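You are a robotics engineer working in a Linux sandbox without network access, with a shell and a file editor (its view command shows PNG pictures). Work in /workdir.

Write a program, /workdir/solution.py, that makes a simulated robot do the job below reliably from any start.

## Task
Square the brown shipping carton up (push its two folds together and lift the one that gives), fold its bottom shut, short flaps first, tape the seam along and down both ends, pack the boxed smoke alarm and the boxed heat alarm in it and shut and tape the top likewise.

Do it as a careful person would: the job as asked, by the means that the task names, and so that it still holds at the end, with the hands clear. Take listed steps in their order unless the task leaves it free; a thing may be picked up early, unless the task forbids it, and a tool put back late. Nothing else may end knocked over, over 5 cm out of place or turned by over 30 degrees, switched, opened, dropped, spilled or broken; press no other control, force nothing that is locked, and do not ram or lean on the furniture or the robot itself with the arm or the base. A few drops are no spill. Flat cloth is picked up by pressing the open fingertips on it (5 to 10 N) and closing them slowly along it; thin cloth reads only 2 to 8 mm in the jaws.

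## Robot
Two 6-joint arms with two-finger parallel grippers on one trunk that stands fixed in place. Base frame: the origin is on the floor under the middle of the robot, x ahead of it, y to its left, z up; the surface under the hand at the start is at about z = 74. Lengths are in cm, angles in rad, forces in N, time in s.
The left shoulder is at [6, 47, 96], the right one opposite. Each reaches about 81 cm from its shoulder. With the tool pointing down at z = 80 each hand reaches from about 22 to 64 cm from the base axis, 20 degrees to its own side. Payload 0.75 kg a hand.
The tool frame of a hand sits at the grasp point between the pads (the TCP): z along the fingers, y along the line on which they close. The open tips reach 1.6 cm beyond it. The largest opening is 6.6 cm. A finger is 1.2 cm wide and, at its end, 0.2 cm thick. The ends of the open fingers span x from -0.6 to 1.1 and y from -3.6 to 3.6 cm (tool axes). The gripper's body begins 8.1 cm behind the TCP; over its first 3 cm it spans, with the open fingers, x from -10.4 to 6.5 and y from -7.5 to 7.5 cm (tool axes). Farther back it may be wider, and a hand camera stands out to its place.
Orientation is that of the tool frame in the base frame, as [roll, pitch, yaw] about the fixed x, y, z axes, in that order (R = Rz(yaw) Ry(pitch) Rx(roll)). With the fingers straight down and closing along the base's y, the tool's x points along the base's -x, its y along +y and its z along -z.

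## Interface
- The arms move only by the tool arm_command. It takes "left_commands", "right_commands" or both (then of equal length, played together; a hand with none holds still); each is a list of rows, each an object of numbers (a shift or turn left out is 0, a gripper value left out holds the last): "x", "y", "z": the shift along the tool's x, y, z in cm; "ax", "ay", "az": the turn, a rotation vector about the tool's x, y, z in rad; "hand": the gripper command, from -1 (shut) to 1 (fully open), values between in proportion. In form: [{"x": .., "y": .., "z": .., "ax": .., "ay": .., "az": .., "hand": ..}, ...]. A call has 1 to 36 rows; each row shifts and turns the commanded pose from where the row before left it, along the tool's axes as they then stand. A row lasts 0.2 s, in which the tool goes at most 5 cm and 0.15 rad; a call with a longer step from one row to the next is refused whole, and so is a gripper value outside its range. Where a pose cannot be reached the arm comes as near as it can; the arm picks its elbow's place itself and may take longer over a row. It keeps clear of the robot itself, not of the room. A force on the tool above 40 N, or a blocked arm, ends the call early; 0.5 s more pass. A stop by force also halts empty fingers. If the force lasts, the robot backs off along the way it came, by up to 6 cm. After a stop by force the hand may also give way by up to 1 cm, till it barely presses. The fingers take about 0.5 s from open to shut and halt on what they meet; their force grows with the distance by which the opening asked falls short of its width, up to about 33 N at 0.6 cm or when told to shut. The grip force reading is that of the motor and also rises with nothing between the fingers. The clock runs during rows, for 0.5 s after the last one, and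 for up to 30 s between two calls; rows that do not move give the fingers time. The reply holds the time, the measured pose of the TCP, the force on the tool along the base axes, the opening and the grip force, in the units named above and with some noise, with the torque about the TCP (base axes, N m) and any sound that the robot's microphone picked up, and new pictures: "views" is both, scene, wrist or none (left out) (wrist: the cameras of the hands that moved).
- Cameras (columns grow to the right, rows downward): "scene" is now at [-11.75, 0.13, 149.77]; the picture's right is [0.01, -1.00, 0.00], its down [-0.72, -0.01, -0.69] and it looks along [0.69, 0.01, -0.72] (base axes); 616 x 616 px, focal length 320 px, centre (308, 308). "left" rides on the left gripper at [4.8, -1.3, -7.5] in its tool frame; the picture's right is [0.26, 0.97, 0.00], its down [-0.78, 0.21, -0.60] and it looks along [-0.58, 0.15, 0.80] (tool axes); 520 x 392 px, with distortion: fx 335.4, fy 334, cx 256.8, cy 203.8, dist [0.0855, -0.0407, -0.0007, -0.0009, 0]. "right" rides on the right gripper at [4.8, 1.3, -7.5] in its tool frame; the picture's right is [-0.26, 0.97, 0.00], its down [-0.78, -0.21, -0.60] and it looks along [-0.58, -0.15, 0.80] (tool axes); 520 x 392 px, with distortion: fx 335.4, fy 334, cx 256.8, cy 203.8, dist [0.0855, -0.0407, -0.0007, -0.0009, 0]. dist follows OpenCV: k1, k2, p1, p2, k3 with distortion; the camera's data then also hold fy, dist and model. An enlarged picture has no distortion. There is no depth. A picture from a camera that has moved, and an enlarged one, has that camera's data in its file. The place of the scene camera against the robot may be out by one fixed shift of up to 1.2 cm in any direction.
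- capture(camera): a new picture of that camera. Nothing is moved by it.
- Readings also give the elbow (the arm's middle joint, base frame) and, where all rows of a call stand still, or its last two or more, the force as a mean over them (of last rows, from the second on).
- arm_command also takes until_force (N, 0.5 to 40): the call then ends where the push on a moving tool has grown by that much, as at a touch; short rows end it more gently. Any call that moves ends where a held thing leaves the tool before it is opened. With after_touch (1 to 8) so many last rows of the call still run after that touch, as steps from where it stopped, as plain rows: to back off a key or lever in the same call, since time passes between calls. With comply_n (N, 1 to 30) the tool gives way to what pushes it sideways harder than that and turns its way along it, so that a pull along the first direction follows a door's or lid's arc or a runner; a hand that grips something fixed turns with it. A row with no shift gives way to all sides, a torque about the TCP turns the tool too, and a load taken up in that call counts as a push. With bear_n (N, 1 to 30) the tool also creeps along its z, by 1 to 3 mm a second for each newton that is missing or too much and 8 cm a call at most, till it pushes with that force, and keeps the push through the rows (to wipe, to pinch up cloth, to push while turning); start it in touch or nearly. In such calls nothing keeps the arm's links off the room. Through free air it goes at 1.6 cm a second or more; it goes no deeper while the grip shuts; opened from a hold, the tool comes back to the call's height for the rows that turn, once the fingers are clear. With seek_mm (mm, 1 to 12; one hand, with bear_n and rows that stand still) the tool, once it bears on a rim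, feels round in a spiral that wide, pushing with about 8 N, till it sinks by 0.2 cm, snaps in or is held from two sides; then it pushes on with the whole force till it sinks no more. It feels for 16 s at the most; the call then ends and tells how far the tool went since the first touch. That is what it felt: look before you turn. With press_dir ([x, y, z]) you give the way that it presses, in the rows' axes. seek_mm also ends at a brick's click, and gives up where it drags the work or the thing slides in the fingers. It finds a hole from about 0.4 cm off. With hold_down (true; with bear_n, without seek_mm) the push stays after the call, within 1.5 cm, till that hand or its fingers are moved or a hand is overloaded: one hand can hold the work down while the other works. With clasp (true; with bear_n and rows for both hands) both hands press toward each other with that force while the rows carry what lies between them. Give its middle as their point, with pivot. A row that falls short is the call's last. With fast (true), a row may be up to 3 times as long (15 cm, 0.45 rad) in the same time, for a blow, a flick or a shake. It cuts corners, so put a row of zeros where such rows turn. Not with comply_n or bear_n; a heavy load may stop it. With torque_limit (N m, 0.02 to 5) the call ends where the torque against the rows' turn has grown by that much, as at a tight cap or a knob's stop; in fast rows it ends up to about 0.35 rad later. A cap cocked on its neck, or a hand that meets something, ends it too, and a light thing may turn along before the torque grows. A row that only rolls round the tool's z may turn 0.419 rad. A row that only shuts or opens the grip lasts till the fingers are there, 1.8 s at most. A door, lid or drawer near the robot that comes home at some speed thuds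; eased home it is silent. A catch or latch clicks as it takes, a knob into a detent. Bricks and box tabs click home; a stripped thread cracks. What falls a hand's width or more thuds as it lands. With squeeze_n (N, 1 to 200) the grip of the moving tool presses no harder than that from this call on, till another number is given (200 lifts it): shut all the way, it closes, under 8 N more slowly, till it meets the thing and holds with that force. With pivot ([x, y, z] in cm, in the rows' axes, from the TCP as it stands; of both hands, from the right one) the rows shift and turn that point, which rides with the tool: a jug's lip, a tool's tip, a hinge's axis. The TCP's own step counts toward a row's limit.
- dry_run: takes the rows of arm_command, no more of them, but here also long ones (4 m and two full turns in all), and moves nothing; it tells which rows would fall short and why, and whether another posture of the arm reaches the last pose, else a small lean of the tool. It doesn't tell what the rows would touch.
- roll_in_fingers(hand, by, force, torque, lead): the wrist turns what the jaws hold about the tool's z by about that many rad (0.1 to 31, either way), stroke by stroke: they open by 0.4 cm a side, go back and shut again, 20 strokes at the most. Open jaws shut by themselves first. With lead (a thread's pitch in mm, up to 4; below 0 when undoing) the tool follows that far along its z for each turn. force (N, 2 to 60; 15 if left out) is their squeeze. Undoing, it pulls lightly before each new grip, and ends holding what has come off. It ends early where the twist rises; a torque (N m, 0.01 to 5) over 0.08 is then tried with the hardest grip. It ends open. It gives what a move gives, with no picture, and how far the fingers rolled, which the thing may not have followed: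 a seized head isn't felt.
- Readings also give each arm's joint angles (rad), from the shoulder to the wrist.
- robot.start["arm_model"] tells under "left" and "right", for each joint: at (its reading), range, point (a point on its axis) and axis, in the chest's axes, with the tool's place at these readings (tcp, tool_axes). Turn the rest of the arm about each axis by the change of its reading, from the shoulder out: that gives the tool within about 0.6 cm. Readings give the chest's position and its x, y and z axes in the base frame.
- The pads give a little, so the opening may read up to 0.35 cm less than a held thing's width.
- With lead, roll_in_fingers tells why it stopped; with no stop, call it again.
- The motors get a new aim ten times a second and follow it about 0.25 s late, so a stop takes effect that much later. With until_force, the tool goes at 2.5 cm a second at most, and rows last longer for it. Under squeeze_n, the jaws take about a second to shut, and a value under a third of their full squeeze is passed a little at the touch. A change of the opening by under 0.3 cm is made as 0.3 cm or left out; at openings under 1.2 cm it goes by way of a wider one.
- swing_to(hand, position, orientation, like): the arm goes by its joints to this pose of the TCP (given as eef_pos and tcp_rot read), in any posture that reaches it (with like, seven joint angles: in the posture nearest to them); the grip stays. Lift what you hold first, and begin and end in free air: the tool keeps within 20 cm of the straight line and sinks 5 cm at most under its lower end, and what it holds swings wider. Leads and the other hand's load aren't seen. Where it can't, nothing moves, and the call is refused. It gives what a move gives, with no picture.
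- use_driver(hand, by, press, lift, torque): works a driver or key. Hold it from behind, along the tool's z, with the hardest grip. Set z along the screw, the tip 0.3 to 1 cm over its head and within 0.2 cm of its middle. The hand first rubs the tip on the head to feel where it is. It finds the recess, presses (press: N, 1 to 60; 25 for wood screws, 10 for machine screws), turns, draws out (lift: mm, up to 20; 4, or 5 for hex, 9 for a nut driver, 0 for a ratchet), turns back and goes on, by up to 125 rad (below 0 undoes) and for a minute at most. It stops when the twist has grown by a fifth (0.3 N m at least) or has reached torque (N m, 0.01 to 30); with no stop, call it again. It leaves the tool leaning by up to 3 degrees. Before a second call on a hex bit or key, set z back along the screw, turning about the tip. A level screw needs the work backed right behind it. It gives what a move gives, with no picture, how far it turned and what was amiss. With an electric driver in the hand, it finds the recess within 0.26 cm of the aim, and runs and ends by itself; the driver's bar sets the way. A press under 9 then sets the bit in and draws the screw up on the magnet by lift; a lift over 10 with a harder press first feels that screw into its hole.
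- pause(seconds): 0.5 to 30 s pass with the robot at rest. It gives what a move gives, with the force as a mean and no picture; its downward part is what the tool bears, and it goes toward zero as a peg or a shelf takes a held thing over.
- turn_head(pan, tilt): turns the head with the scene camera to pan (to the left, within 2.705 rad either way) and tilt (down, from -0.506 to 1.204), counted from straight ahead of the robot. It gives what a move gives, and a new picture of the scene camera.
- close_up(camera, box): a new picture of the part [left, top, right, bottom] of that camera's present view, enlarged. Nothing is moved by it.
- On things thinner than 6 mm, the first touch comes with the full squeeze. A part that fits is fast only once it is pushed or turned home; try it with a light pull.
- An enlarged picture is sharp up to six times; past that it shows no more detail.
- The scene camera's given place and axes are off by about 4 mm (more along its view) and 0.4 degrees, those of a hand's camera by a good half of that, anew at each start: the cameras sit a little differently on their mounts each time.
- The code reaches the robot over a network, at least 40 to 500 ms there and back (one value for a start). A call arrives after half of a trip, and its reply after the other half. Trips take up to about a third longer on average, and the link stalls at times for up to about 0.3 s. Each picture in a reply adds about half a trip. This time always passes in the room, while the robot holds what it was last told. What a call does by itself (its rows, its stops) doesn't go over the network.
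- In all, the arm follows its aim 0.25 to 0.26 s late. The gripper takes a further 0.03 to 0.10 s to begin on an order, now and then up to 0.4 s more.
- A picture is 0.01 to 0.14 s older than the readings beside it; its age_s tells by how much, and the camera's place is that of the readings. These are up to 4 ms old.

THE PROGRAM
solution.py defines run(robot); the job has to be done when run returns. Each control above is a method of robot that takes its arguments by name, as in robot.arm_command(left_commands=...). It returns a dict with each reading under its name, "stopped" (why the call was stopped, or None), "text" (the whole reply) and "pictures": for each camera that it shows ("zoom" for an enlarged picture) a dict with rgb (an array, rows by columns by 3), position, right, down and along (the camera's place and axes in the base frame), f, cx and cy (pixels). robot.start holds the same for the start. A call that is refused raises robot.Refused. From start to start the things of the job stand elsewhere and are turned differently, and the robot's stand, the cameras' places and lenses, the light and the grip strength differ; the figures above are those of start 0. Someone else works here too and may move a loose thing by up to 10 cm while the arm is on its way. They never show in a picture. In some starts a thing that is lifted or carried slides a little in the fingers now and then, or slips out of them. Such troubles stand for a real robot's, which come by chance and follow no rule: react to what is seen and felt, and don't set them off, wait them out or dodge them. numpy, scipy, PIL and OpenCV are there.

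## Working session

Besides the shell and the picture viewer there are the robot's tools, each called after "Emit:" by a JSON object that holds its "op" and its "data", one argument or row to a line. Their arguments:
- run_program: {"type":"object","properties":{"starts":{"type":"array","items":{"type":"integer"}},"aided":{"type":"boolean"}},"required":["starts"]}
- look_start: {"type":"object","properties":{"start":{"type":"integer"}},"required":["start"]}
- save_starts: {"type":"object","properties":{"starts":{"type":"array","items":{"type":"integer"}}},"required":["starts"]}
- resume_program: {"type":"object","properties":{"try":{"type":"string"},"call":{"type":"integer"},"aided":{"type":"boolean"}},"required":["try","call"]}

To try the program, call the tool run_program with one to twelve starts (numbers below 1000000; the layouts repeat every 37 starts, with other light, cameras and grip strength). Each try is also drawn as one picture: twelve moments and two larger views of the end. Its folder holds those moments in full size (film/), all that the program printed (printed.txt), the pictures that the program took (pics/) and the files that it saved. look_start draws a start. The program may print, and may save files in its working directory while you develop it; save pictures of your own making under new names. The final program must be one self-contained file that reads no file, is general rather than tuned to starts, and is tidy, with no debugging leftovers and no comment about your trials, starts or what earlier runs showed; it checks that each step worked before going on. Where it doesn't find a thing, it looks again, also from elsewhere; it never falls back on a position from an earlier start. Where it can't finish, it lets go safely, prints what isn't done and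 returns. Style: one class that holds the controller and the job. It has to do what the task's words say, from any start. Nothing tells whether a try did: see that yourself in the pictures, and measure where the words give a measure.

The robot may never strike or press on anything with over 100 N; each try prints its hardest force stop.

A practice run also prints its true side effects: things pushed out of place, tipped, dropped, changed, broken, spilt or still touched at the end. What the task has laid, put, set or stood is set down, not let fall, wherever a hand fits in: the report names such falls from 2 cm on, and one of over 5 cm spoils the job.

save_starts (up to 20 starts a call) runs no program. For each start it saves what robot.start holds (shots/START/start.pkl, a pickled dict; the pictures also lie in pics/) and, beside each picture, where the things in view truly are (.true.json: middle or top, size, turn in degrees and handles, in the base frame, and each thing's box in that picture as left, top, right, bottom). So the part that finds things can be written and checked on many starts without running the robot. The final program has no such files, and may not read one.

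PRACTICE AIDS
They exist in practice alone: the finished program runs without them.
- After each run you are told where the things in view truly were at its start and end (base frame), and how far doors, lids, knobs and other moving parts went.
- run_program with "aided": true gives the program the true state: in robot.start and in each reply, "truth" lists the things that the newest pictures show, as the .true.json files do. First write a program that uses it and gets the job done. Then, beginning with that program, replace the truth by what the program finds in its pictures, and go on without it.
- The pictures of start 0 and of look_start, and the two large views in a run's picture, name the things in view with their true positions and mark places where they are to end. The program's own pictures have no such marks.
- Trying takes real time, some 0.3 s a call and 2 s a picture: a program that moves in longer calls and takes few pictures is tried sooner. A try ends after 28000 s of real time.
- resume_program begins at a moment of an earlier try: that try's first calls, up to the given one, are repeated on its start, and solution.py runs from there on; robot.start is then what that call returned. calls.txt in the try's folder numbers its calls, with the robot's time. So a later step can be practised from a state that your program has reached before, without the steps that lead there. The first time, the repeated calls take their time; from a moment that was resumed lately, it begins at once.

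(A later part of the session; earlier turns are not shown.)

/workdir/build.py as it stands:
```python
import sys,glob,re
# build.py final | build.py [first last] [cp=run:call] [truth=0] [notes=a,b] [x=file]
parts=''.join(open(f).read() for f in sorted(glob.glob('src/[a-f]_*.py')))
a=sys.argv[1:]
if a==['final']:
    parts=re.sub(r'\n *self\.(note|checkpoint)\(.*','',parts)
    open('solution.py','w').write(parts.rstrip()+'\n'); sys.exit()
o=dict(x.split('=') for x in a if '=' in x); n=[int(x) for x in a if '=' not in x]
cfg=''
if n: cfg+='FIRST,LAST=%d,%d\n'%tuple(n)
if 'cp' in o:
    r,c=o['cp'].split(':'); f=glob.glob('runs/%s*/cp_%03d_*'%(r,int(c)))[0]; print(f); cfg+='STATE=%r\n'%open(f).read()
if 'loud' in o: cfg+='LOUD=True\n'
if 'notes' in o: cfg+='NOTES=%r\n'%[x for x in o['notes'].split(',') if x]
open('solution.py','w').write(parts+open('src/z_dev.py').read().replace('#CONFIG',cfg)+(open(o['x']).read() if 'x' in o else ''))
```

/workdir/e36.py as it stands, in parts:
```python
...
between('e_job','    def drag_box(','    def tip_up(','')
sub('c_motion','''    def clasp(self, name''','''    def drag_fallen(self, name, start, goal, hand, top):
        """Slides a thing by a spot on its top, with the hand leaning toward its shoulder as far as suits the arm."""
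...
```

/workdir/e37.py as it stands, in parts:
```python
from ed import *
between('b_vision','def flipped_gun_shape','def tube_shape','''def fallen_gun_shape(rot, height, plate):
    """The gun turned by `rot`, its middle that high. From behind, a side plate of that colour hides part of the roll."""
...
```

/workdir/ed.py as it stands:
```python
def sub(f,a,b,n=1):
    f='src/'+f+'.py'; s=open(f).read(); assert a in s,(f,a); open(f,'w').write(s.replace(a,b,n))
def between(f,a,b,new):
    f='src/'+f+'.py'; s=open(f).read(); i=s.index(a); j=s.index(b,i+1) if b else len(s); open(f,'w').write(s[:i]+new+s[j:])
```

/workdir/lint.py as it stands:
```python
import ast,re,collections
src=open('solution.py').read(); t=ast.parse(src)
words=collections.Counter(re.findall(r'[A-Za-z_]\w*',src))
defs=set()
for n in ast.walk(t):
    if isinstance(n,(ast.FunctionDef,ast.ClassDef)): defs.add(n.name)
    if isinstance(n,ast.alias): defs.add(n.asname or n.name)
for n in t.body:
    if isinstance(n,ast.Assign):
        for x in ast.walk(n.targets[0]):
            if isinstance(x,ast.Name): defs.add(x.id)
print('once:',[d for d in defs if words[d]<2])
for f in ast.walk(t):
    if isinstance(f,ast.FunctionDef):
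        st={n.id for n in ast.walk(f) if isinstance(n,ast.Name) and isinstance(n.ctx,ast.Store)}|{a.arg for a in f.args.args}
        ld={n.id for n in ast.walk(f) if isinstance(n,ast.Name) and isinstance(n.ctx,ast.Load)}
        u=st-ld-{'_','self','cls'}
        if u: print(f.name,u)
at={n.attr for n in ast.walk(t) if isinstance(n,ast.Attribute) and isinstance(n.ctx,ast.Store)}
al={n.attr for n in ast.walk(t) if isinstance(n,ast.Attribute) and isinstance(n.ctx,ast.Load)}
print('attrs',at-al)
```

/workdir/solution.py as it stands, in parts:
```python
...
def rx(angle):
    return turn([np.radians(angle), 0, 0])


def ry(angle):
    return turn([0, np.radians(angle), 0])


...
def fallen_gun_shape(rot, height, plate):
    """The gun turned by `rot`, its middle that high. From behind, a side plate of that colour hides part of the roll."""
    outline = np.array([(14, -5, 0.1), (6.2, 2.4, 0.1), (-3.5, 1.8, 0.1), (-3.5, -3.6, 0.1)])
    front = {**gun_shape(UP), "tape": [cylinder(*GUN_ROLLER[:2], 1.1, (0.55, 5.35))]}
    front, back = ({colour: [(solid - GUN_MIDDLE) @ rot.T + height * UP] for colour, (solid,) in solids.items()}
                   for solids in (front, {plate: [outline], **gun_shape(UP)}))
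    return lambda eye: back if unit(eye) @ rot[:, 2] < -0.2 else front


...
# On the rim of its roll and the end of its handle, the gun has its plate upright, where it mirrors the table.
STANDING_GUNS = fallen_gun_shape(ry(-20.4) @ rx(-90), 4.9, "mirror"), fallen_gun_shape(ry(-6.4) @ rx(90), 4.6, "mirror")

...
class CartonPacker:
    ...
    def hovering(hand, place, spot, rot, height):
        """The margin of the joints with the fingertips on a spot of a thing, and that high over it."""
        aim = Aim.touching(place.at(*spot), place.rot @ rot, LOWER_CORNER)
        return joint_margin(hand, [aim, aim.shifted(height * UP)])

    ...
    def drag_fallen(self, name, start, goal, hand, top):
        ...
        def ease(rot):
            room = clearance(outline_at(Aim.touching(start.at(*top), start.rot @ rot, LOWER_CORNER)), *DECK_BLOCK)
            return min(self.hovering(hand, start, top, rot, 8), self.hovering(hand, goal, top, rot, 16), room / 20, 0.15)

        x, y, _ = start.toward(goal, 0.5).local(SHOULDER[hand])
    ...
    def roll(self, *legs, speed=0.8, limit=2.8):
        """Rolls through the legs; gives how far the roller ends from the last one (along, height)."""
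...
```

Emit:
{"op": "resume_program", "data": {
  "try": "180_start197",
  "call": 439,
  "aided": true
}}

```text
start 197: the program ran to its end; ended at 900 s after 47 calls; force stops 0; side effects: ab board was pushed out of place; sh smoke is still touched; sh heat is still touched; picture: runs/187_start197/film.png
truly, at the start (base frame, cm): brown shipping carton middle [38.1, -1.3, 74.2], turned -72.0 degrees; boxed smoke alarm middle [32.3, 28.4, 79.2], turned 97.0 degrees; brown shipping carton inside top [32.7, -3.1, 82.8], turned -72.0 degrees; boxed heat alarm middle [46.7, 20.5, 79.2], turned 4.0 degrees; brown shipping carton left bottom flap middle [27.3, -1.2, 74.9], turned to 0.0 degrees (shut 90.0, open 0.0); brown shipping carton front bottom flap middle [28.0, -4.6, 74.2], turned to 0.0 degrees (shut 90.0, open 0.0); brown shipping carton left wall middle [37.0, 2.0, 74.9], turned to 2.0 degrees (shut 90.0, open 0.0); brown shipping carton left top flap middle [46.7, 5.2, 74.9], turned to 0.0 degrees (shut 90.0, open 0.0); brown shipping carton back bottom flap middle [33.2, -20.8, 75.2], turned to 0.0 degrees (shut 90.0, open 0.0); brown shipping carton back wall middle [43.4, -17.5, 75.2], turned to 178.0 degrees (shut 90.0, open 0.0); brown shipping carton front top flap middle [48.2, 2.0, 74.2], turned to 0.0 degrees (shut 90.0, open 0.0); brown shipping carton back top flap middle [53.5, -14.2, 75.2], turned to 0.0 degrees (shut 90.0, open 0.0)
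truly, at the end (base frame, cm): brown shipping carton middle [31.0, -21.0, 88.9], turned -40.0 degrees; boxed smoke alarm middle [-5.7, -2.9, 88.5], turned -85.0 degrees; brown shipping carton inside top [36.6, -14.4, 94.6], turned -40.0 degrees; boxed heat alarm middle [7.2, -3.0, 88.5], turned 94.0 degrees; brown shipping carton front bottom flap middle [33.2, -18.4, 97.8], turned to 52.5 degrees (shut 90.0, open 0.0); brown shipping carton right bottom flap middle [42.6, -19.4, 95.0], turned to 87.6 degrees (shut 90.0, open 0.0); brown shipping carton right wall middle [46.0, -22.2, 88.9], turned to 89.7 degrees (shut 90.0, open 0.0); brown shipping carton back bottom flap middle [40.0, -10.4, 97.8], turned to 52.5 degrees (shut 90.0, open 0.0); brown shipping carton left bottom flap middle [30.5, -9.4, 95.0], turned to 87.6 degrees (shut 90.0, open 0.0); brown shipping carton front top flap middle [31.1, -21.0, 78.3], turned to 1.3 degrees (shut 90.0, open 0.0); brown shipping carton left wall middle [27.2, -6.6, 88.9], turned to 89.7 degrees (shut 90.0, open 0.0); brown shipping carton right top flap middle [45.9, -22.2, 78.7], turned to 0.0 degrees (shut 90.0, open 0.0); red tape gun middle [49.0, -45.6, 76.9], turned 27.0 degrees; brown shipping carton back wall middle [42.2, -7.8, 88.9], turned to 90.3 degrees (shut 90.0, open 0.0)
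truly, parts that move: brown shipping carton left bottom flap turns from 90 (shut) to 0 (open) degrees: 0 at the start, 0 to 90 on the way, 87.6 at the end; brown shipping carton front bottom flap turns from 90 (shut) to 0 (open) degrees: 0 at the start, 0 to 87.8 on the way, 52.5 at the end; brown shipping carton left wall turns from 90 (shut) to 0 (open) degrees: 2 at the start, 2 to 89.7 on the way, 89.7 at the end; brown shipping carton left top flap turns from 90 (shut) to 0 (open) degrees: 0 at the start, 0 to 0 on the way, 0 at the end; brown shipping carton back bottom flap turns from 90 (shut) to 0 (open) degrees: 0 at the start, 0 to 90.3 on the way, 52.5 at the end; brown shipping carton back wall turns from 90 (shut) to 0 (open) degrees: 178 at the start, 90.3 to 178 on the way, 90.3 at the end; brown shipping carton front top flap turns from 90 (shut) to 0 (open) degrees: 0 at the start, 0 to 2 on the way, 1.3 at the end; brown shipping carton back top flap turns from 90 (shut) to 0 (open) degrees: 0 at the start, 0 to 0.9 on the way, 0.9 at the end
start (50 -49 79|18.0 t90)
457 fallen tape gun 2 (50.2 -48.8 74.0|18) 0.71 0.27  
480 fallen tape gun 1 (47.4 -43.9 74.0|48) 0.68 0.93  
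end (49 -46 77|27.0 t0) home (47.4 -43.3 74.0|6)
```

```bash
cd /workdir && python3 build.py final && python3 lint.py && awk 'length>120{print FILENAME": "FNR": "length}' solution.py; python3 -m py_compile solution.py && grep -n "note\|checkpoint\|truth" solution.py; wc -l solution.py
```

```text
once: []
tube_shape {'eye'}
carton_shape {'eye'}
attrs set()
solution.py: 333: 121
solution.py: 722: 121
1808 solution.py
```

```bash
cd /workdir && python3 - <<'E'
from ed import *
sub('b_vision','"""The gun turned by `rot`, its middle that high. From behind, a side plate of that colour hides part of the roll."""','"""The gun turned by `rot`, its middle that high. From behind, a plate of that colour hides part of the roll."""')
sub('b_vision','''STANDING_GUNS = fallen_gun_shape(ry(-20.4) @ rx(-90), 4.9, "mirror"), fallen_gun_shape(ry(-6.4) @ rx(90), 4.6, "mirror")''','''STANDING_GUNS = (fallen_gun_shape(ry(-20.4) @ rx(-90), 4.9, "mirror"),
                 fallen_gun_shape(ry(-6.4) @ rx(90), 4.6, "mirror"))''')
sub('c_motion','''            return min(self.hovering(hand, start, top, rot, 8), self.hovering(hand, goal, top, rot, 16), room / 20, 0.15)
''','''            margin = min(self.hovering(hand, start, top, rot, 8), self.hovering(hand, goal, top, rot, 16))
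            return min(margin, room / 20, 0.15)
''')
E
python3 build.py final && python3 lint.py && awk 'length>120{print FILENAME": "FNR": "length}' solution.py; python3 -m py_compile solution.py && cp solution.py final_188.py && rm -rf src_188 && cp -r src src_188; cat chk174.py
```

```text
once: []
tube_shape {'eye'}
carton_shape {'eye'}
attrs set()
import sys,glob,cv2,json,os,numpy as np
# chk174.py RUN first n : per try, bottom taped, packed, top taped, far end at the finish
run=sys.argv[1]; rows=[]
for d in sorted(glob.glob('runs/%s_start*'%run))[int(sys.argv[2]):][:int(sys.argv[3])]:
    fs=sorted(glob.glob(d+'/pics/*.png')); num=[int(os.path.basename(f)[:3]) for f in fs]
    tapes=[i for i in range(1,len(fs)-3) if num[i]-num[i-1]>=35 and 'scene' in fs[i+2]]
    # the last three close-ups in a row before the top is folded
    fold=[i for i in range(tapes[0]+5,tapes[-1]) if num[i]-num[i-1]>=24][0]
    print(d,[num[i] for i in tapes],num[fold])
    pick=[fs[tapes[0]+1],fs[fold-2],fs[tapes[-1]+1]]
    ims=[]
    for f in pick:
        im=cv2.resize(cv2.imread(f),(280,280),interpolation=cv2.INTER_AREA); im=(255*(im/255.)**0.6).astype(np.uint8)
        cv2.putText(im,d.split('start')[1]+' '+os.path.basename(f)[:3],(3,14),0,0.5,(0,255,255),1); ims.append(im)
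    rows.append(np.hstack(ims))
while len(rows)%2: rows.append(rows[0]*0)
cv2.imwrite('m.png',np.vstack([np.hstack(rows[i:i+2]) for i in range(0,len(rows),2)]))
```

Emit:
{"op": "run_program", "data": {
  "starts": [206,207,208,209,210,211,212,213,214,215,216,217]
}}

```text
start 206: the program ran to its end; ended at 848 s after 467 calls; force stops 0; side effects: none; picture: runs/188_start206/film.png
truly, at the start (base frame, cm): brown shipping carton middle [40.0, -6.4, 74.2], turned -78.0 degrees; boxed smoke alarm middle [36.4, 11.9, 79.2], turned 14.0 degrees; brown shipping carton inside top [34.4, -7.6, 82.8], turned -78.0 degrees; boxed heat alarm middle [54.9, 16.3, 79.2], turned 180.0 degrees; brown shipping carton left bottom flap middle [29.3, -5.2, 74.9], turned to 0.0 degrees (shut 90.0, open 0.0); brown shipping carton front bottom flap middle [29.6, -8.7, 74.2], turned to 0.0 degrees (shut 90.0, open 0.0); brown shipping carton left wall middle [39.3, -3.0, 74.9], turned to 2.0 degrees (shut 90.0, open 0.0); brown shipping carton back bottom flap middle [33.2, -25.3, 75.2], turned to 0.0 degrees (shut 90.0, open 0.0); brown shipping carton back wall middle [43.6, -23.1, 75.2], turned to 178.0 degrees (shut 90.0, open 0.0); brown shipping carton left top flap middle [49.3, -0.9, 74.9], turned to 0.0 degrees (shut 90.0, open 0.0); brown shipping carton front top flap middle [50.4, -4.2, 74.2], turned to 0.0 degrees (shut 90.0, open 0.0); brown shipping carton back top flap middle [54.0, -20.8, 75.2], turned to 0.0 degrees (shut 90.0, open 0.0)
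truly, at the end (base frame, cm): brown shipping carton middle [43.7, -7.9, 80.5], turned -43.0 degrees; boxed smoke alarm middle [41.6, -17.4, 79.9], turned -41.0 degrees; boxed heat alarm middle [33.9, -9.8, 79.9], turned -42.0 degrees; brown shipping carton back top flap middle [34.9, -17.5, 86.8], turned to 90.1 degrees (shut 90.0, open 0.0); brown shipping carton right top flap middle [43.5, -19.7, 86.4], turned to 90.0 degrees (shut 90.0, open 0.0); brown shipping carton back wall middle [31.9, -20.7, 80.5], turned to 90.4 degrees (shut 90.0, open 0.0); brown shipping carton right wall middle [46.7, -22.6, 80.5], turned to 89.6 degrees (shut 90.0, open 0.0); brown shipping carton front top flap middle [40.7, -11.0, 86.8], turned to 90.3 degrees (shut 90.0, open 0.0); brown shipping carton left top flap middle [32.1, -8.9, 86.4], turned to 90.0 degrees (shut 90.0, open 0.0); red tape gun middle [48.2, -58.9, 76.9], turned 7.0 degrees
truly, parts that move: brown shipping carton left bottom flap turns from 90 (shut) to 0 (open) degrees: 0 at the start, 0 to 106.3 on the way, 89.7 at the end; brown shipping carton front bottom flap turns from 90 (shut) to 0 (open) degrees: 0 at the start, -3.9 to 90.3 on the way, 90 at the end; brown shipping carton left wall turns from 90 (shut) to 0 (open) degrees: 2 at the start, 2 to 135 on the way, 89.6 at the end; brown shipping carton back bottom flap turns from 90 (shut) to 0 (open) degrees: 0 at the start, -3 to 90.3 on the way, 90 at the end; brown shipping carton back wall turns from 90 (shut) to 0 (open) degrees: 178 at the start, 45 to 178 on the way, 90.4 at the end; brown shipping carton left top flap turns from 90 (shut) to 0 (open) degrees: 0 at the start, -1.4 to 98 on the way, 90 at the end; brown shipping carton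 front top flap turns from 90 (shut) to 0 (open) degrees: 0 at the start, -6.1 to 90.3 on the way, 90.3 at the end; brown shipping carton back top flap turns from 90 (shut) to 0 (open) degrees: 0 at the start, -6.7 to 90.3 on the way, 90.1 at the end

start 207: the program ran to its end; ended at 839 s after 474 calls; force stops 0; side effects: none; picture: runs/188_start207/film.png
truly, at the start (base frame, cm): boxed smoke alarm middle [32.7, 12.4, 79.2], turned 73.0 degrees; brown shipping carton inside top [41.6, -10.0, 82.8], turned -90.0 degrees; boxed heat alarm middle [47.5, 12.1, 79.2], turned 43.0 degrees; brown shipping carton left bottom flap middle [37.0, -6.5, 74.9], turned to 0.0 degrees (shut 90.0, open 0.0); brown shipping carton front bottom flap middle [36.6, -10.0, 74.2], turned to 0.0 degrees (shut 90.0, open 0.0); brown shipping carton back bottom flap middle [36.7, -27.0, 75.2], turned to 0.0 degrees (shut 90.0, open 0.0); brown shipping carton left wall middle [47.2, -6.4, 74.9], turned to 2.0 degrees (shut 90.0, open 0.0); brown shipping carton back wall middle [47.4, -26.9, 75.2], turned to 178.0 degrees (shut 90.0, open 0.0)
truly, at the end (base frame, cm): brown shipping carton middle [42.9, -7.8, 80.5], turned -40.0 degrees; brown shipping carton back top flap middle [34.5, -17.8, 86.8], turned to 89.9 degrees (shut 90.0, open 0.0); brown shipping carton right top flap middle [43.3, -19.5, 86.4], turned to 89.7 degrees (shut 90.0, open 0.0); brown shipping carton back wall middle [31.7, -21.1, 80.5], turned to 90.1 degrees (shut 90.0, open 0.0); brown shipping carton front top flap middle [40.1, -11.1, 87.0], turned to 88.0 degrees (shut 90.0, open 0.0); brown shipping carton right wall middle [46.6, -22.3, 80.5], turned to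 89.9 degrees (shut 90.0, open 0.0); brown shipping carton left top flap middle [31.3, -9.4, 86.4], turned to 89.7 degrees (shut 90.0, open 0.0); red tape gun middle [48.5, -48.2, 76.9], turned 6.0 degrees
truly, parts that move: brown shipping carton left bottom flap turns from 90 (shut) to 0 (open) degrees: 0 at the start, 0 to 96.4 on the way, 89.7 at the end; brown shipping carton front bottom flap turns from 90 (shut) to 0 (open) degrees: 0 at the start, -6 to 90.3 on the way, 90 at the end; brown shipping carton back bottom flap turns from 90 (shut) to 0 (open) degrees: 0 at the start, -2 to 90 on the way, 90 at the end; brown shipping carton left wall turns from 90 (shut) to 0 (open) degrees: 2 at the start, 2 to 134 on the way, 89.9 at the end; brown shipping carton back wall turns from 90 (shut) to 0 (open) degrees: 178 at the start, 46 to 178 on the way, 90.1 at the end; brown shipping carton back top flap turns from 90 (shut) to 0 (open) degrees: 0 at the start, -10 to 90.3 on the way, 89.9 at the end; brown shipping carton right bottom flap turns from 90 (shut) to 0 (open) degrees: -0 at the start, -0 to 98.1 on the way, 89.7 at the end; brown shipping carton left top flap turns from 90 (shut) to 0 (open) degrees: 0 at the start, 0 to 97.8 on the way, 89.7 at the end

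start 208: the program ran to its end; ended at 882 s after 470 calls; force stops 0; side effects: none; picture: runs/188_start208/film.png
truly, at the start (base frame, cm): boxed smoke alarm middle [34.6, 9.2, 79.2], turned 108.0 degrees; brown shipping carton inside top [34.7, -17.2, 82.8], turned -73.0 degrees; boxed heat alarm middle [55.4, 6.4, 79.2], turned -167.0 degrees; brown shipping carton left bottom flap middle [29.4, -15.2, 74.9], turned to 0.0 degrees (shut 90.0, open 0.0); brown shipping carton front bottom flap middle [30.0, -18.6, 74.2], turned to 0.0 degrees (shut 90.0, open 0.0); brown shipping carton left wall middle [39.2, -12.2, 74.9], turned to 2.0 degrees (shut 90.0, open 0.0); brown shipping carton back bottom flap middle [35.0, -34.9, 75.2], turned to 0.0 degrees (shut 90.0, open 0.0); brown shipping carton back wall middle [45.2, -31.8, 75.2], turned to 178.0 degrees (shut 90.0, open 0.0); brown shipping carton left top flap middle [48.9, -9.1, 74.9], turned to 0.0 degrees (shut 90.0, open 0.0); brown shipping carton front top flap middle [50.4, -12.4, 74.2], turned to 0.0 degrees (shut 90.0, open 0.0)
truly, at the end (base frame, cm): brown shipping carton middle [43.1, -8.2, 80.5], turned -43.0 degrees; brown shipping carton back top flap middle [34.2, -17.8, 86.8], turned to 90.2 degrees (shut 90.0, open 0.0); brown shipping carton right top flap middle [43.0, -19.9, 86.4], turned to 90.0 degrees (shut 90.0, open 0.0); brown shipping carton back wall middle [31.3, -20.9, 80.5], turned to 90.2 degrees (shut 90.0, open 0.0); brown shipping carton right wall middle [46.1, -22.9, 80.5], turned to 89.8 degrees (shut 90.0, open 0.0); brown shipping carton front top flap middle [40.2, -11.4, 86.8], turned to 90.3 degrees (shut 90.0, open 0.0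); brown shipping carton left top flap middle [31.4, -9.2, 86.4], turned to 90.0 degrees (shut 90.0, open 0.0); red tape gun middle [43.3, -64.0, 76.9], turned 2.0 degrees
truly, parts that move: brown shipping carton left bottom flap turns from 90 (shut) to 0 (open) degrees: 0 at the start, 0 to 102 on the way, 89.7 at the end; brown shipping carton front bottom flap turns from 90 (shut) to 0 (open) degrees: 0 at the start, -4.8 to 90.3 on the way, 90 at the end; brown shipping carton left wall turns from 90 (shut) to 0 (open) degrees: 2 at the start, 2 to 135 on the way, 89.8 at the end; brown shipping carton back bottom flap turns from 90 (shut) to 0 (open) degrees: 0 at the start, -5.6 to 90.3 on the way, 90 at the end; brown shipping carton back wall turns from 90 (shut) to 0 (open) degrees: 178 at the start, 45 to 178 on the way, 90.2 at the end; brown shipping carton left top flap turns from 90 (shut) to 0 (open) degrees: 0 at the start, -0.1 to 97.9 on the way, 90 at the end; brown shipping carton front top flap turns from 90 (shut) to 0 (open) degrees: 0 at the start, -9.8 to 90.3 on the way, 90.3 at the end; brown shipping carton back top flap turns from 90 (shut) to 0 (open) degrees: 0 at the start, -7.4 to 90.3 on the way, 90.2 at the end

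start 209: the program ran to its end; ended at 1208 s after 625 calls; force stops 0; side effects: none; picture: runs/188_start209/film.png
truly, at the start (base frame, cm): brown shipping carton middle [38.5, -12.2, 74.2], turned -91.0 degrees; boxed smoke alarm middle [37.6, 9.0, 79.2], turned -17.0 degrees; brown shipping carton inside top [32.8, -12.1, 82.8], turned -91.0 degrees; boxed heat alarm middle [60.8, 3.9, 79.2], turned 156.0 degrees; brown shipping carton front bottom flap middle [27.9, -12.1, 74.2], turned to 0.0 degrees (shut 90.0, open 0.0); brown shipping carton left bottom flap middle [28.3, -8.6, 74.9], turned to 0.0 degrees (shut 90.0, open 0.0); brown shipping carton left wall middle [38.5, -8.7, 74.9], turned to 2.0 degrees (shut 90.0, open 0.0); brown shipping carton back bottom flap middle [27.7, -29.1, 75.2], turned to 0.0 degrees (shut 90.0, open 0.0); brown shipping carton back wall middle [38.3, -29.2, 75.2], turned to 178.0 degrees (shut 90.0, open 0.0); brown shipping carton left top flap middle [48.8, -8.8, 74.9], turned to 0.0 degrees (shut 90.0, open 0.0); brown shipping carton front top flap middle [49.1, -12.3, 74.2], turned to 0.0 degrees (shut 90.0, open 0.0); brown shipping carton back top flap middle [48.9, -29.3, 75.2], turned to 0.0 degrees (shut 90.0, open 0.0)
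truly, at the end (base frame, cm): brown shipping carton middle [43.5, -8.5, 80.5], turned -42.0 degrees; boxed smoke alarm middle [41.2, -18.2, 79.9], turned -42.0 degrees; brown shipping carton inside top [37.7, -14.9, 74.8], turned -42.0 degrees; boxed heat alarm middle [33.4, -10.5, 79.9], turned 138.0 degrees; brown shipping carton back top flap middle [34.8, -18.2, 86.8], turned to 90.0 degrees (shut 90.0, open 0.0); brown shipping carton right top flap middle [43.5, -20.2, 86.4], turned to 89.9 degrees (shut 90.0, open 0.0); brown shipping carton back wall middle [31.9, -21.4, 80.5], turned to 90.0 degrees (shut 90.0, open 0.0); brown shipping carton front top flap middle [40.6, -11.7, 86.8], turned to 90.2 degrees (shut 90.0, open 0.0); brown shipping carton right wall middle [46.7, -23.1, 80.5], turned to 90.0 degrees (shut 90.0, open 0.0); brown shipping carton left top flap middle [31.9, -9.7, 86.4], turned to 89.9 degrees (shut 90.0, open 0.0); red tape gun middle [48.1, -58.6, 76.9], turned 4.0 degrees
truly, parts that move: brown shipping carton front bottom flap turns from 90 (shut) to 0 (open) degrees: 0 at the start, -4.4 to 90.3 on the way, 90 at the end; brown shipping carton left bottom flap turns from 90 (shut) to 0 (open) degrees: 0 at the start, 0 to 101.9 on the way, 89.7 at the end; brown shipping carton left wall turns from 90 (shut) to 0 (open) degrees: 2 at the start, 2 to 135 on the way, 90 at the end; brown shipping carton back bottom flap turns from 90 (shut) to 0 (open) degrees: 0 at the start, -5.4 to 90.3 on the way, 90 at the end; brown shipping carton back wall turns from 90 (shut) to 0 (open) degrees: 178 at the start, 45 to 178 on the way, 90 at the end; brown shipping carton left top flap turns from 90 (shut) to 0 (open) degrees: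 0 at the start, 0 to 97.9 on the way, 89.9 at the end; brown shipping carton front top flap turns from 90 (shut) to 0 (open) degrees: 0 at the start, -8.4 to 90.3 on the way, 90.2 at the end; brown shipping carton back top flap turns from 90 (shut) to 0 (open) degrees: 0 at the start, -9.3 to 90.3 on the way, 90 at the end

start 210: the program ran to its end; ended at 847 s after 471 calls; force stops 0; side effects: none; picture: runs/188_start210/film.png
truly, at the start (base frame, cm): brown shipping carton middle [34.1, -13.3, 74.2], turned -92.0 degrees; boxed smoke alarm middle [30.5, 14.9, 79.2], turned 122.0 degrees; brown shipping carton inside top [28.4, -13.1, 82.8], turned -92.0 degrees; boxed heat alarm middle [49.0, 9.8, 79.2], turned 39.0 degrees; brown shipping carton left wall middle [34.3, -9.8, 74.9], turned to 2.0 degrees (shut 90.0, open 0.0); brown shipping carton left bottom flap middle [24.0, -9.5, 74.9], turned to 0.0 degrees (shut 90.0, open 0.0); brown shipping carton front bottom flap middle [23.5, -12.9, 74.2], turned to 0.0 degrees (shut 90.0, open 0.0); brown shipping carton back wall middle [33.5, -30.3, 75.2], turned to 178.0 degrees (shut 90.0, open 0.0); brown shipping carton left top flap middle [44.5, -10.2, 74.9], turned to 0.0 degrees (shut 90.0, open 0.0); brown shipping carton front top flap middle [44.8, -13.7, 74.2], turned to 0.0 degrees (shut 90.0, open 0.0); brown shipping carton back bottom flap middle [22.9, -29.9, 75.2], turned to 0.0 degrees (shut 90.0, open 0.0); brown shipping carton back top flap middle [44.2, -30.7, 75.2], turned to 0.0 degrees (shut 90.0, open 0.0)
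truly, at the end (base frame, cm): brown shipping carton middle [43.3, -8.0, 80.5], turned -43.0 degrees; boxed smoke alarm middle [41.1, -18.1, 79.9], turned 137.0 degrees; brown shipping carton inside top [37.4, -14.4, 74.8], turned -43.0 degrees; boxed heat alarm middle [33.2, -10.4, 79.9], turned 137.0 degrees; brown shipping carton back top flap middle [34.5, -17.6, 86.8], turned to 90.2 degrees (shut 90.0, open 0.0); brown shipping carton right top flap middle [43.2, -19.8, 86.4], turned to 90.0 degrees (shut 90.0, open 0.0); brown shipping carton back wall middle [31.6, -20.8, 80.5], turned to 90.3 degrees (shut 90.0, open 0.0); brown shipping carton right wall middle [46.4, -22.7, 80.5], turned to 89.7 degrees (shut 90.0, open 0.0); brown shipping carton front top flap middle [40.4, -11.2, 86.8], turned to 90.3 degrees (shut 90.0, open 0.0); brown shipping carton left top flap middle [31.7, -9.1, 86.4], turned to 90.0 degrees (shut 90.0, open 0.0); red tape gun middle [43.4, -54.1, 76.9], turned 4.0 degrees
truly, parts that move: brown shipping carton left wall turns from 90 (shut) to 0 (open) degrees: 2 at the start, 2 to 133.9 on the way, 89.7 at the end; brown shipping carton left bottom flap turns from 90 (shut) to 0 (open) degrees: 0 at the start, 0 to 106.2 on the way, 89.8 at the end; brown shipping carton front bottom flap turns from 90 (shut) to 0 (open) degrees: 0 at the start, -2.5 to 90.3 on the way, 90 at the end; brown shipping carton back wall turns from 90 (shut) to 0 (open) degrees: 178 at the start, 46.1 to 178 on the way, 90.3 at the end; brown shipping carton left top flap turns from 90 (shut) to 0 (open) degrees: 0 at the start, 0 to 98 on the way, 90 at the end; brown shipping carton front top flap turns from 90 (shut) to 0 (open) degrees: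 0 at the start, -8 to 90.3 on the way, 90.3 at the end; brown shipping carton back bottom flap turns from 90 (shut) to 0 (open) degrees: 0 at the start, -5 to 90.3 on the way, 90 at the end; brown shipping carton back top flap turns from 90 (shut) to 0 (open) degrees: 0 at the start, -7.1 to 90.3 on the way, 90.2 at the end

start 211: the program ran to its end; ended at 839 s after 476 calls; force stops 0; side effects: none; picture: runs/188_start211/film.png
truly, at the start (base frame, cm): brown shipping carton middle [43.7, -8.4, 74.2], turned -79.0 degrees; boxed smoke alarm middle [41.7, 24.9, 79.2], turned -30.0 degrees; brown shipping carton inside top [38.1, -9.5, 82.8], turned -79.0 degrees; boxed heat alarm middle [52.4, 12.9, 79.2], turned 33.0 degrees; brown shipping carton left bottom flap middle [33.0, -7.0, 74.9], turned to 0.0 degrees (shut 90.0, open 0.0); brown shipping carton front bottom flap middle [33.3, -10.5, 74.2], turned to 0.0 degrees (shut 90.0, open 0.0); brown shipping carton left wall middle [43.0, -5.0, 74.9], turned to 2.0 degrees (shut 90.0, open 0.0); brown shipping carton back bottom flap middle [36.6, -27.2, 75.2], turned to 0.0 degrees (shut 90.0, open 0.0); brown shipping carton back wall middle [47.0, -25.1, 75.2], turned to 178.0 degrees (shut 90.0, open 0.0); brown shipping carton left top flap middle [53.1, -3.0, 74.9], turned to 0.0 degrees (shut 90.0, open 0.0); brown shipping carton front top flap middle [54.2, -6.4, 74.2], turned to 0.0 degrees (shut 90.0, open 0.0)
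truly, at the end (base frame, cm): brown shipping carton middle [43.6, -7.6, 80.5], turned -43.0 degrees; boxed smoke alarm middle [42.0, -18.0, 79.9], turned -44.0 degrees; boxed heat alarm middle [34.0, -10.0, 79.9], turned 137.0 degrees; brown shipping carton back top flap middle [35.0, -17.4, 86.8], turned to 90.1 degrees (shut 90.0, open 0.0); brown shipping carton right top flap middle [43.6, -19.5, 86.4], turned to 89.8 degrees (shut 90.0, open 0.0); brown shipping carton back wall middle [32.1, -20.6, 80.5], turned to 91.1 degrees (shut 90.0, open 0.0); brown shipping carton right wall middle [46.8, -22.4, 80.5], turned to 88.9 degrees (shut 90.0, open 0.0); brown shipping carton front top flap middle [40.7, -10.8, 86.8], turned to 90.1 degrees (shut 90.0, open 0.0); brown shipping carton left top flap middle [32.1, -8.7, 86.4], turned to 89.8 degrees (shut 90.0, open 0.0); red tape gun middle [48.3, -48.6, 76.9], turned 4.0 degrees
truly, parts that move: brown shipping carton left bottom flap turns from 90 (shut) to 0 (open) degrees: 0 at the start, 0 to 103.1 on the way, 89.7 at the end; brown shipping carton front bottom flap turns from 90 (shut) to 0 (open) degrees: 0 at the start, -4 to 90.3 on the way, 90 at the end; brown shipping carton left wall turns from 90 (shut) to 0 (open) degrees: 2 at the start, 2 to 133.9 on the way, 88.9 at the end; brown shipping carton back bottom flap turns from 90 (shut) to 0 (open) degrees: 0 at the start, -5 to 90.3 on the way, 90 at the end; brown shipping carton back wall turns from 90 (shut) to 0 (open) degrees: 178 at the start, 46.1 to 178 on the way, 91.1 at the end; brown shipping carton left top flap turns from 90 (shut) to 0 (open) degrees: 0 at the start, 0 to 97.9 on the way, 89.8 at the end; brown shipping carton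 front top flap turns from 90 (shut) to 0 (open) degrees: 0 at the start, -8.5 to 90.1 on the way, 90.1 at the end; brown shipping carton back top flap turns from 90 (shut) to 0 (open) degrees: 0 at the start, -8.6 to 90.3 on the way, 90.1 at the end

start 212: the program ran to its end; ended at 914 s after 498 calls; force stops 0; side effects: none; picture: runs/188_start212/film.png
truly, at the start (base frame, cm): brown shipping carton middle [35.9, -17.5, 74.2], turned -86.0 degrees; boxed smoke alarm middle [35.4, 9.4, 79.2], turned 143.0 degrees; brown shipping carton inside top [30.2, -17.9, 82.8], turned -86.0 degrees; boxed heat alarm middle [50.2, 5.0, 79.2], turned -54.0 degrees; brown shipping carton left wall middle [35.6, -14.0, 74.9], turned to 2.0 degrees (shut 90.0, open 0.0); brown shipping carton left top flap middle [45.9, -13.3, 74.9], turned to 0.0 degrees (shut 90.0, open 0.0); brown shipping carton front top flap middle [46.5, -16.7, 74.2], turned to 0.0 degrees (shut 90.0, open 0.0); brown shipping carton left bottom flap middle [25.4, -14.7, 74.9], turned to 0.0 degrees (shut 90.0, open 0.0); brown shipping carton front bottom flap middle [25.3, -18.3, 74.2], turned to 0.0 degrees (shut 90.0, open 0.0); brown shipping carton back wall middle [37.1, -34.4, 75.2], turned to 178.0 degrees (shut 90.0, open 0.0); brown shipping carton back top flap middle [47.7, -33.7, 75.2], turned to 0.0 degrees (shut 90.0, open 0.0); brown shipping carton back bottom flap middle [26.5, -35.2, 75.2], turned to 0.0 degrees (shut 90.0, open 0.0); carton leaflet middle [71.1, -38.1, 87.3], turned -87.0 degrees
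truly, at the end (base frame, cm): brown shipping carton middle [42.8, -7.5, 80.5], turned -41.0 degrees; boxed smoke alarm middle [41.2, -17.3, 79.9], turned 138.0 degrees; brown shipping carton inside top [37.1, -14.0, 74.8], turned -41.0 degrees; boxed heat alarm middle [32.7, -9.7, 79.9], turned -42.0 degrees; brown shipping carton back top flap middle [34.3, -17.3, 86.8], turned to 90.2 degrees (shut 90.0, open 0.0); brown shipping carton right top flap middle [43.0, -19.2, 86.4], turned to 90.0 degrees (shut 90.0, open 0.0); brown shipping carton back wall middle [31.4, -20.6, 80.5], turned to 90.2 degrees (shut 90.0, open 0.0); brown shipping carton right wall middle [46.3, -22.0, 80.5], turned to 89.8 degrees (shut 90.0, open 0.0); brown shipping carton front top flap middle [40.0, -10.7, 86.8], turned to 90.3 degrees (shut 90.0, open 0.0); brown shipping carton left top flap middle [31.2, -8.8, 86.4], turned to 90.0 degrees (shut 90.0, open 0.0)
truly, parts that move: brown shipping carton left wall turns from 90 (shut) to 0 (open) degrees: 2 at the start, 2 to 135 on the way, 89.8 at the end; brown shipping carton left top flap turns from 90 (shut) to 0 (open) degrees: 0 at the start, 0 to 97.8 on the way, 90 at the end; brown shipping carton front top flap turns from 90 (shut) to 0 (open) degrees: 0 at the start, -8.7 to 90.3 on the way, 90.3 at the end; brown shipping carton left bottom flap turns from 90 (shut) to 0 (open) degrees: 0 at the start, 0 to 97.9 on the way, 89.7 at the end; brown shipping carton front bottom flap turns from 90 (shut) to 0 (open) degrees: 0 at the start, -6.4 to 90.3 on the way, 90 at the end; brown shipping carton back wall turns from 90 (shut) to 0 (open) degrees: 178 at the start, 45 to 178 on the way, 90.2 at the end; brown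 shipping carton back top flap turns from 90 (shut) to 0 (open) degrees: 0 at the start, -7.1 to 90.3 on the way, 90.2 at the end; brown shipping carton back bottom flap turns from 90 (shut) to 0 (open) degrees: 0 at the start, -4.1 to 90.3 on the way, 90 at the end

start 213: the program ran to its end; ended at 937 s after 521 calls; force stops 0; side effects: none; picture: runs/188_start213/film.png
truly, at the start (base frame, cm): brown shipping carton middle [38.1, -9.1, 74.2], turned -94.0 degrees; boxed smoke alarm middle [32.9, 25.1, 79.2], turned -140.0 degrees; brown shipping carton inside top [32.4, -8.7, 82.8], turned -94.0 degrees; boxed heat alarm middle [43.8, 10.5, 79.2], turned -11.0 degrees; brown shipping carton front bottom flap middle [27.5, -8.4, 74.2], turned to 0.0 degrees (shut 90.0, open 0.0); brown shipping carton left bottom flap middle [28.1, -4.9, 74.9], turned to 0.0 degrees (shut 90.0, open 0.0); brown shipping carton left wall middle [38.3, -5.6, 74.9], turned to 2.0 degrees (shut 90.0, open 0.0); brown shipping carton back wall middle [37.0, -26.1, 75.2], turned to 178.0 degrees (shut 90.0, open 0.0); brown shipping carton back bottom flap middle [26.4, -25.3, 75.2], turned to 0.0 degrees (shut 90.0, open 0.0); brown shipping carton left top flap middle [48.6, -6.3, 74.9], turned to 0.0 degrees (shut 90.0, open 0.0); brown shipping carton front top flap middle [48.7, -9.8, 74.2], turned to 0.0 degrees (shut 90.0, open 0.0); brown shipping carton back top flap middle [47.6, -26.8, 75.2], turned to 0.0 degrees (shut 90.0, open 0.0); carton leaflet middle [70.3, -2.2, 87.3], turned -74.0 degrees; red tape gun middle [42.4, -48.8, 76.9], turned 5.0 degrees
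truly, at the end (base frame, cm): brown shipping carton middle [43.3, -8.1, 80.5], turned -42.0 degrees; boxed smoke alarm middle [41.9, -18.3, 79.9], turned 138.0 degrees; boxed heat alarm middle [33.9, -10.7, 79.9], turned 136.0 degrees; brown shipping carton back top flap middle [34.6, -17.9, 86.8], turned to 90.2 degrees (shut 90.0, open 0.0); brown shipping carton right top flap middle [43.4, -19.9, 86.4], turned to 90.0 degrees (shut 90.0, open 0.0); brown shipping carton back wall middle [31.8, -21.1, 80.5], turned to 90.3 degrees (shut 90.0, open 0.0); red tape gun middle [43.2, -48.9, 76.9], turned 3.0 degrees; brown shipping carton front top flap middle [40.4, -11.3, 86.8], turned to 90.3 degrees (shut 90.0, open 0.0); brown shipping carton right wall middle [46.6, -22.8, 80.5], turned to 89.7 degrees (shut 90.0, open 0.0); brown shipping carton left top flap middle [31.7, -9.4, 86.4], turned to 90.0 degrees (shut 90.0, open 0.0)
truly, parts that move: brown shipping carton front bottom flap turns from 90 (shut) to 0 (open) degrees: 0 at the start, -4.4 to 90.3 on the way, 90 at the end; brown shipping carton left bottom flap turns from 90 (shut) to 0 (open) degrees: 0 at the start, 0 to 104.5 on the way, 89.7 at the end; brown shipping carton left wall turns from 90 (shut) to 0 (open) degrees: 2 at the start, 2 to 135 on the way, 89.7 at the end; brown shipping carton back wall turns from 90 (shut) to 0 (open) degrees: 178 at the start, 45 to 178 on the way, 90.3 at the end; brown shipping carton back bottom flap turns from 90 (shut) to 0 (open) degrees: 0 at the start, -4.6 to 90.3 on the way, 90 at the end; brown shipping carton left top flap turns from 90 (shut) to 0 (open) degrees: 0 at the start, 0 to 97.8 on the way, 90 at the end; brown shipping carton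 front top flap turns from 90 (shut) to 0 (open) degrees: 0 at the start, -8.6 to 90.3 on the way, 90.3 at the end; brown shipping carton back top flap turns from 90 (shut) to 0 (open) degrees: 0 at the start, -7.9 to 90.3 on the way, 90.2 at the end

start 214: the program ran to its end; ended at 1047 s after 490 calls; force stops 0; side effects: none; picture: runs/188_start214/film.png
truly, at the start (base frame, cm): boxed smoke alarm middle [38.9, -0.7, 79.2], turned -50.0 degrees; brown shipping carton inside top [42.6, -24.1, 82.8], turned -99.0 degrees; boxed heat alarm middle [51.5, -4.9, 79.2], turned 87.0 degrees; brown shipping carton back bottom flap middle [34.9, -40.0, 75.2], turned to 0.0 degrees (shut 90.0, open 0.0); brown shipping carton back wall middle [45.4, -41.8, 75.2], turned to 178.0 degrees (shut 90.0, open 0.0); brown shipping carton back top flap middle [55.9, -43.5, 75.2], turned to 0.0 degrees (shut 90.0, open 0.0); brown shipping carton front bottom flap middle [37.7, -23.3, 74.2], turned to 0.0 degrees (shut 90.0, open 0.0); brown shipping carton left bottom flap middle [38.7, -19.9, 74.9], turned to 0.0 degrees (shut 90.0, open 0.0); brown shipping carton left wall middle [48.8, -21.5, 74.9], turned to 2.0 degrees (shut 90.0, open 0.0); red tape gun middle [47.4, -63.8, 76.9], turned 5.0 degrees; brown shipping carton front top flap middle [58.7, -26.8, 74.2], turned to 0.0 degrees (shut 90.0, open 0.0); brown shipping carton left top flap middle [58.9, -23.2, 74.9], turned to 0.0 degrees (shut 90.0, open 0.0)
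truly, at the end (base frame, cm): brown shipping carton middle [42.7, -7.8, 80.5], turned -42.0 degrees; brown shipping carton back top flap middle [34.0, -17.5, 86.8], turned to 90.1 degrees (shut 90.0, open 0.0); brown shipping carton right top flap middle [42.8, -19.5, 86.4], turned to 90.0 degrees (shut 90.0, open 0.0); brown shipping carton back wall middle [31.2, -20.8, 80.5], turned to 90.2 degrees (shut 90.0, open 0.0); brown shipping carton right wall middle [46.0, -22.4, 80.5], turned to 89.8 degrees (shut 90.0, open 0.0); brown shipping carton front top flap middle [39.8, -11.0, 86.8], turned to 90.3 degrees (shut 90.0, open 0.0); brown shipping carton left top flap middle [31.0, -9.0, 86.4], turned to 90.0 degrees (shut 90.0, open 0.0)
truly, parts that move: brown shipping carton back bottom flap turns from 90 (shut) to 0 (open) degrees: 0 at the start, -4.1 to 90.3 on the way, 90 at the end; brown shipping carton back wall turns from 90 (shut) to 0 (open) degrees: 178 at the start, 45 to 178 on the way, 90.2 at the end; brown shipping carton back top flap turns from 90 (shut) to 0 (open) degrees: 0 at the start, -7.8 to 90.3 on the way, 90.1 at the end; brown shipping carton front bottom flap turns from 90 (shut) to 0 (open) degrees: 0 at the start, -5.4 to 90.3 on the way, 90 at the end; brown shipping carton left bottom flap turns from 90 (shut) to 0 (open) degrees: 0 at the start, 0 to 104.8 on the way, 89.7 at the end; brown shipping carton left wall turns from 90 (shut) to 0 (open) degrees: 2 at the start, 2 to 135 on the way, 89.8 at the end; brown shipping carton front top flap turns from 90 (shut) to 0 (open) degrees: 0 at the start, -7.5 to 90.3 on the way, 90.3 at the end; brown shipping carton left top flap turns from 90 (shut) to 0 (open) degrees: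 0 at the start, 0 to 97.8 on the way, 90 at the end

start 215: the program ran to its end; ended at 924 s after 503 calls; force stops 0; side effects: none; picture: runs/188_start215/film.png
truly, at the start (base frame, cm): brown shipping carton middle [37.5, -16.9, 74.2], turned -100.0 degrees; boxed smoke alarm middle [32.8, 5.4, 79.2], turned 35.0 degrees; brown shipping carton inside top [31.9, -15.9, 82.8], turned -100.0 degrees; boxed heat alarm middle [43.5, 8.8, 79.2], turned 91.0 degrees; brown shipping carton left bottom flap middle [28.0, -11.7, 74.9], turned to 0.0 degrees (shut 90.0, open 0.0); brown shipping carton left wall middle [38.1, -13.5, 74.9], turned to 2.0 degrees (shut 90.0, open 0.0); brown shipping carton front bottom flap middle [27.0, -15.1, 74.2], turned to 0.0 degrees (shut 90.0, open 0.0); brown shipping carton left top flap middle [48.2, -15.2, 74.9], turned to 0.0 degrees (shut 90.0, open 0.0); brown shipping carton back bottom flap middle [24.1, -31.8, 75.2], turned to 0.0 degrees (shut 90.0, open 0.0); brown shipping carton back wall middle [34.6, -33.7, 75.2], turned to 178.0 degrees (shut 90.0, open 0.0); brown shipping carton front top flap middle [48.0, -18.8, 74.2], turned to 0.0 degrees (shut 90.0, open 0.0); brown shipping carton back top flap middle [45.0, -35.5, 75.2], turned to 0.0 degrees (shut 90.0, open 0.0)
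truly, at the end (base frame, cm): brown shipping carton middle [43.6, -8.1, 80.5], turned -42.0 degrees; boxed smoke alarm middle [41.8, -18.1, 79.9], turned -46.0 degrees; boxed heat alarm middle [33.8, -10.3, 79.9], turned -47.0 degrees; brown shipping carton back top flap middle [34.9, -17.8, 86.8], turned to 89.9 degrees (shut 90.0, open 0.0); brown shipping carton right top flap middle [43.6, -19.8, 86.4], turned to 89.7 degrees (shut 90.0, open 0.0); brown shipping carton back wall middle [32.0, -21.0, 80.5], turned to 90.2 degrees (shut 90.0, open 0.0); brown shipping carton right wall middle [46.8, -22.7, 80.5], turned to 89.8 degrees (shut 90.0, open 0.0); brown shipping carton front top flap middle [40.7, -11.3, 86.8], turned to 89.6 degrees (shut 90.0, open 0.0); brown shipping carton left top flap middle [31.9, -9.3, 86.4], turned to 89.7 degrees (shut 90.0, open 0.0); red tape gun middle [43.2, -58.9, 76.9], turned 2.0 degrees
truly, parts that move: brown shipping carton left bottom flap turns from 90 (shut) to 0 (open) degrees: 0 at the start, 0 to 101.6 on the way, 89.7 at the end; brown shipping carton left wall turns from 90 (shut) to 0 (open) degrees: 2 at the start, 2 to 135 on the way, 89.8 at the end; brown shipping carton front bottom flap turns from 90 (shut) to 0 (open) degrees: 0 at the start, -4.2 to 90.3 on the way, 90 at the end; brown shipping carton left top flap turns from 90 (shut) to 0 (open) degrees: 0 at the start, 0 to 97.9 on the way, 89.7 at the end; brown shipping carton back bottom flap turns from 90 (shut) to 0 (open) degrees: 0 at the start, -5.7 to 90.3 on the way, 90 at the end; brown shipping carton back wall turns from 90 (shut) to 0 (open) degrees: 178 at the start, 45 to 178 on the way, 90.2 at the end; brown shipping carton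 front top flap turns from 90 (shut) to 0 (open) degrees: 0 at the start, -10.3 to 90.3 on the way, 89.6 at the end; brown shipping carton back top flap turns from 90 (shut) to 0 (open) degrees: 0 at the start, -8.5 to 90.3 on the way, 89.9 at the end

start 216: the program ran to its end; ended at 1239 s after 702 calls; force stops 2, the hardest at 56 N; side effects: sh smoke was dropped, not set down; picture: runs/188_start216/film.png
truly, at the start (base frame, cm): brown shipping carton middle [39.0, -5.5, 74.2], turned -90.0 degrees; boxed smoke alarm middle [32.1, 23.0, 79.2], turned -50.0 degrees; brown shipping carton inside top [33.3, -5.5, 82.8], turned -90.0 degrees; boxed heat alarm middle [49.2, 20.3, 79.2], turned 155.0 degrees; brown shipping carton left wall middle [39.0, -2.0, 74.9], turned to 2.0 degrees (shut 90.0, open 0.0); brown shipping carton left bottom flap middle [28.8, -2.0, 74.9], turned to 0.0 degrees (shut 90.0, open 0.0); brown shipping carton front bottom flap middle [28.4, -5.5, 74.2], turned to 0.0 degrees (shut 90.0, open 0.0); brown shipping carton back wall middle [39.0, -22.5, 75.2], turned to 178.0 degrees (shut 90.0, open 0.0); brown shipping carton back bottom flap middle [28.4, -22.5, 75.2], turned to 0.0 degrees (shut 90.0, open 0.0); brown shipping carton left top flap middle [49.2, -2.0, 74.9], turned to 0.0 degrees (shut 90.0, open 0.0); brown shipping carton front top flap middle [49.6, -5.5, 74.2], turned to 0.0 degrees (shut 90.0, open 0.0); brown shipping carton back top flap middle [49.6, -22.5, 75.2], turned to 0.0 degrees (shut 90.0, open 0.0)
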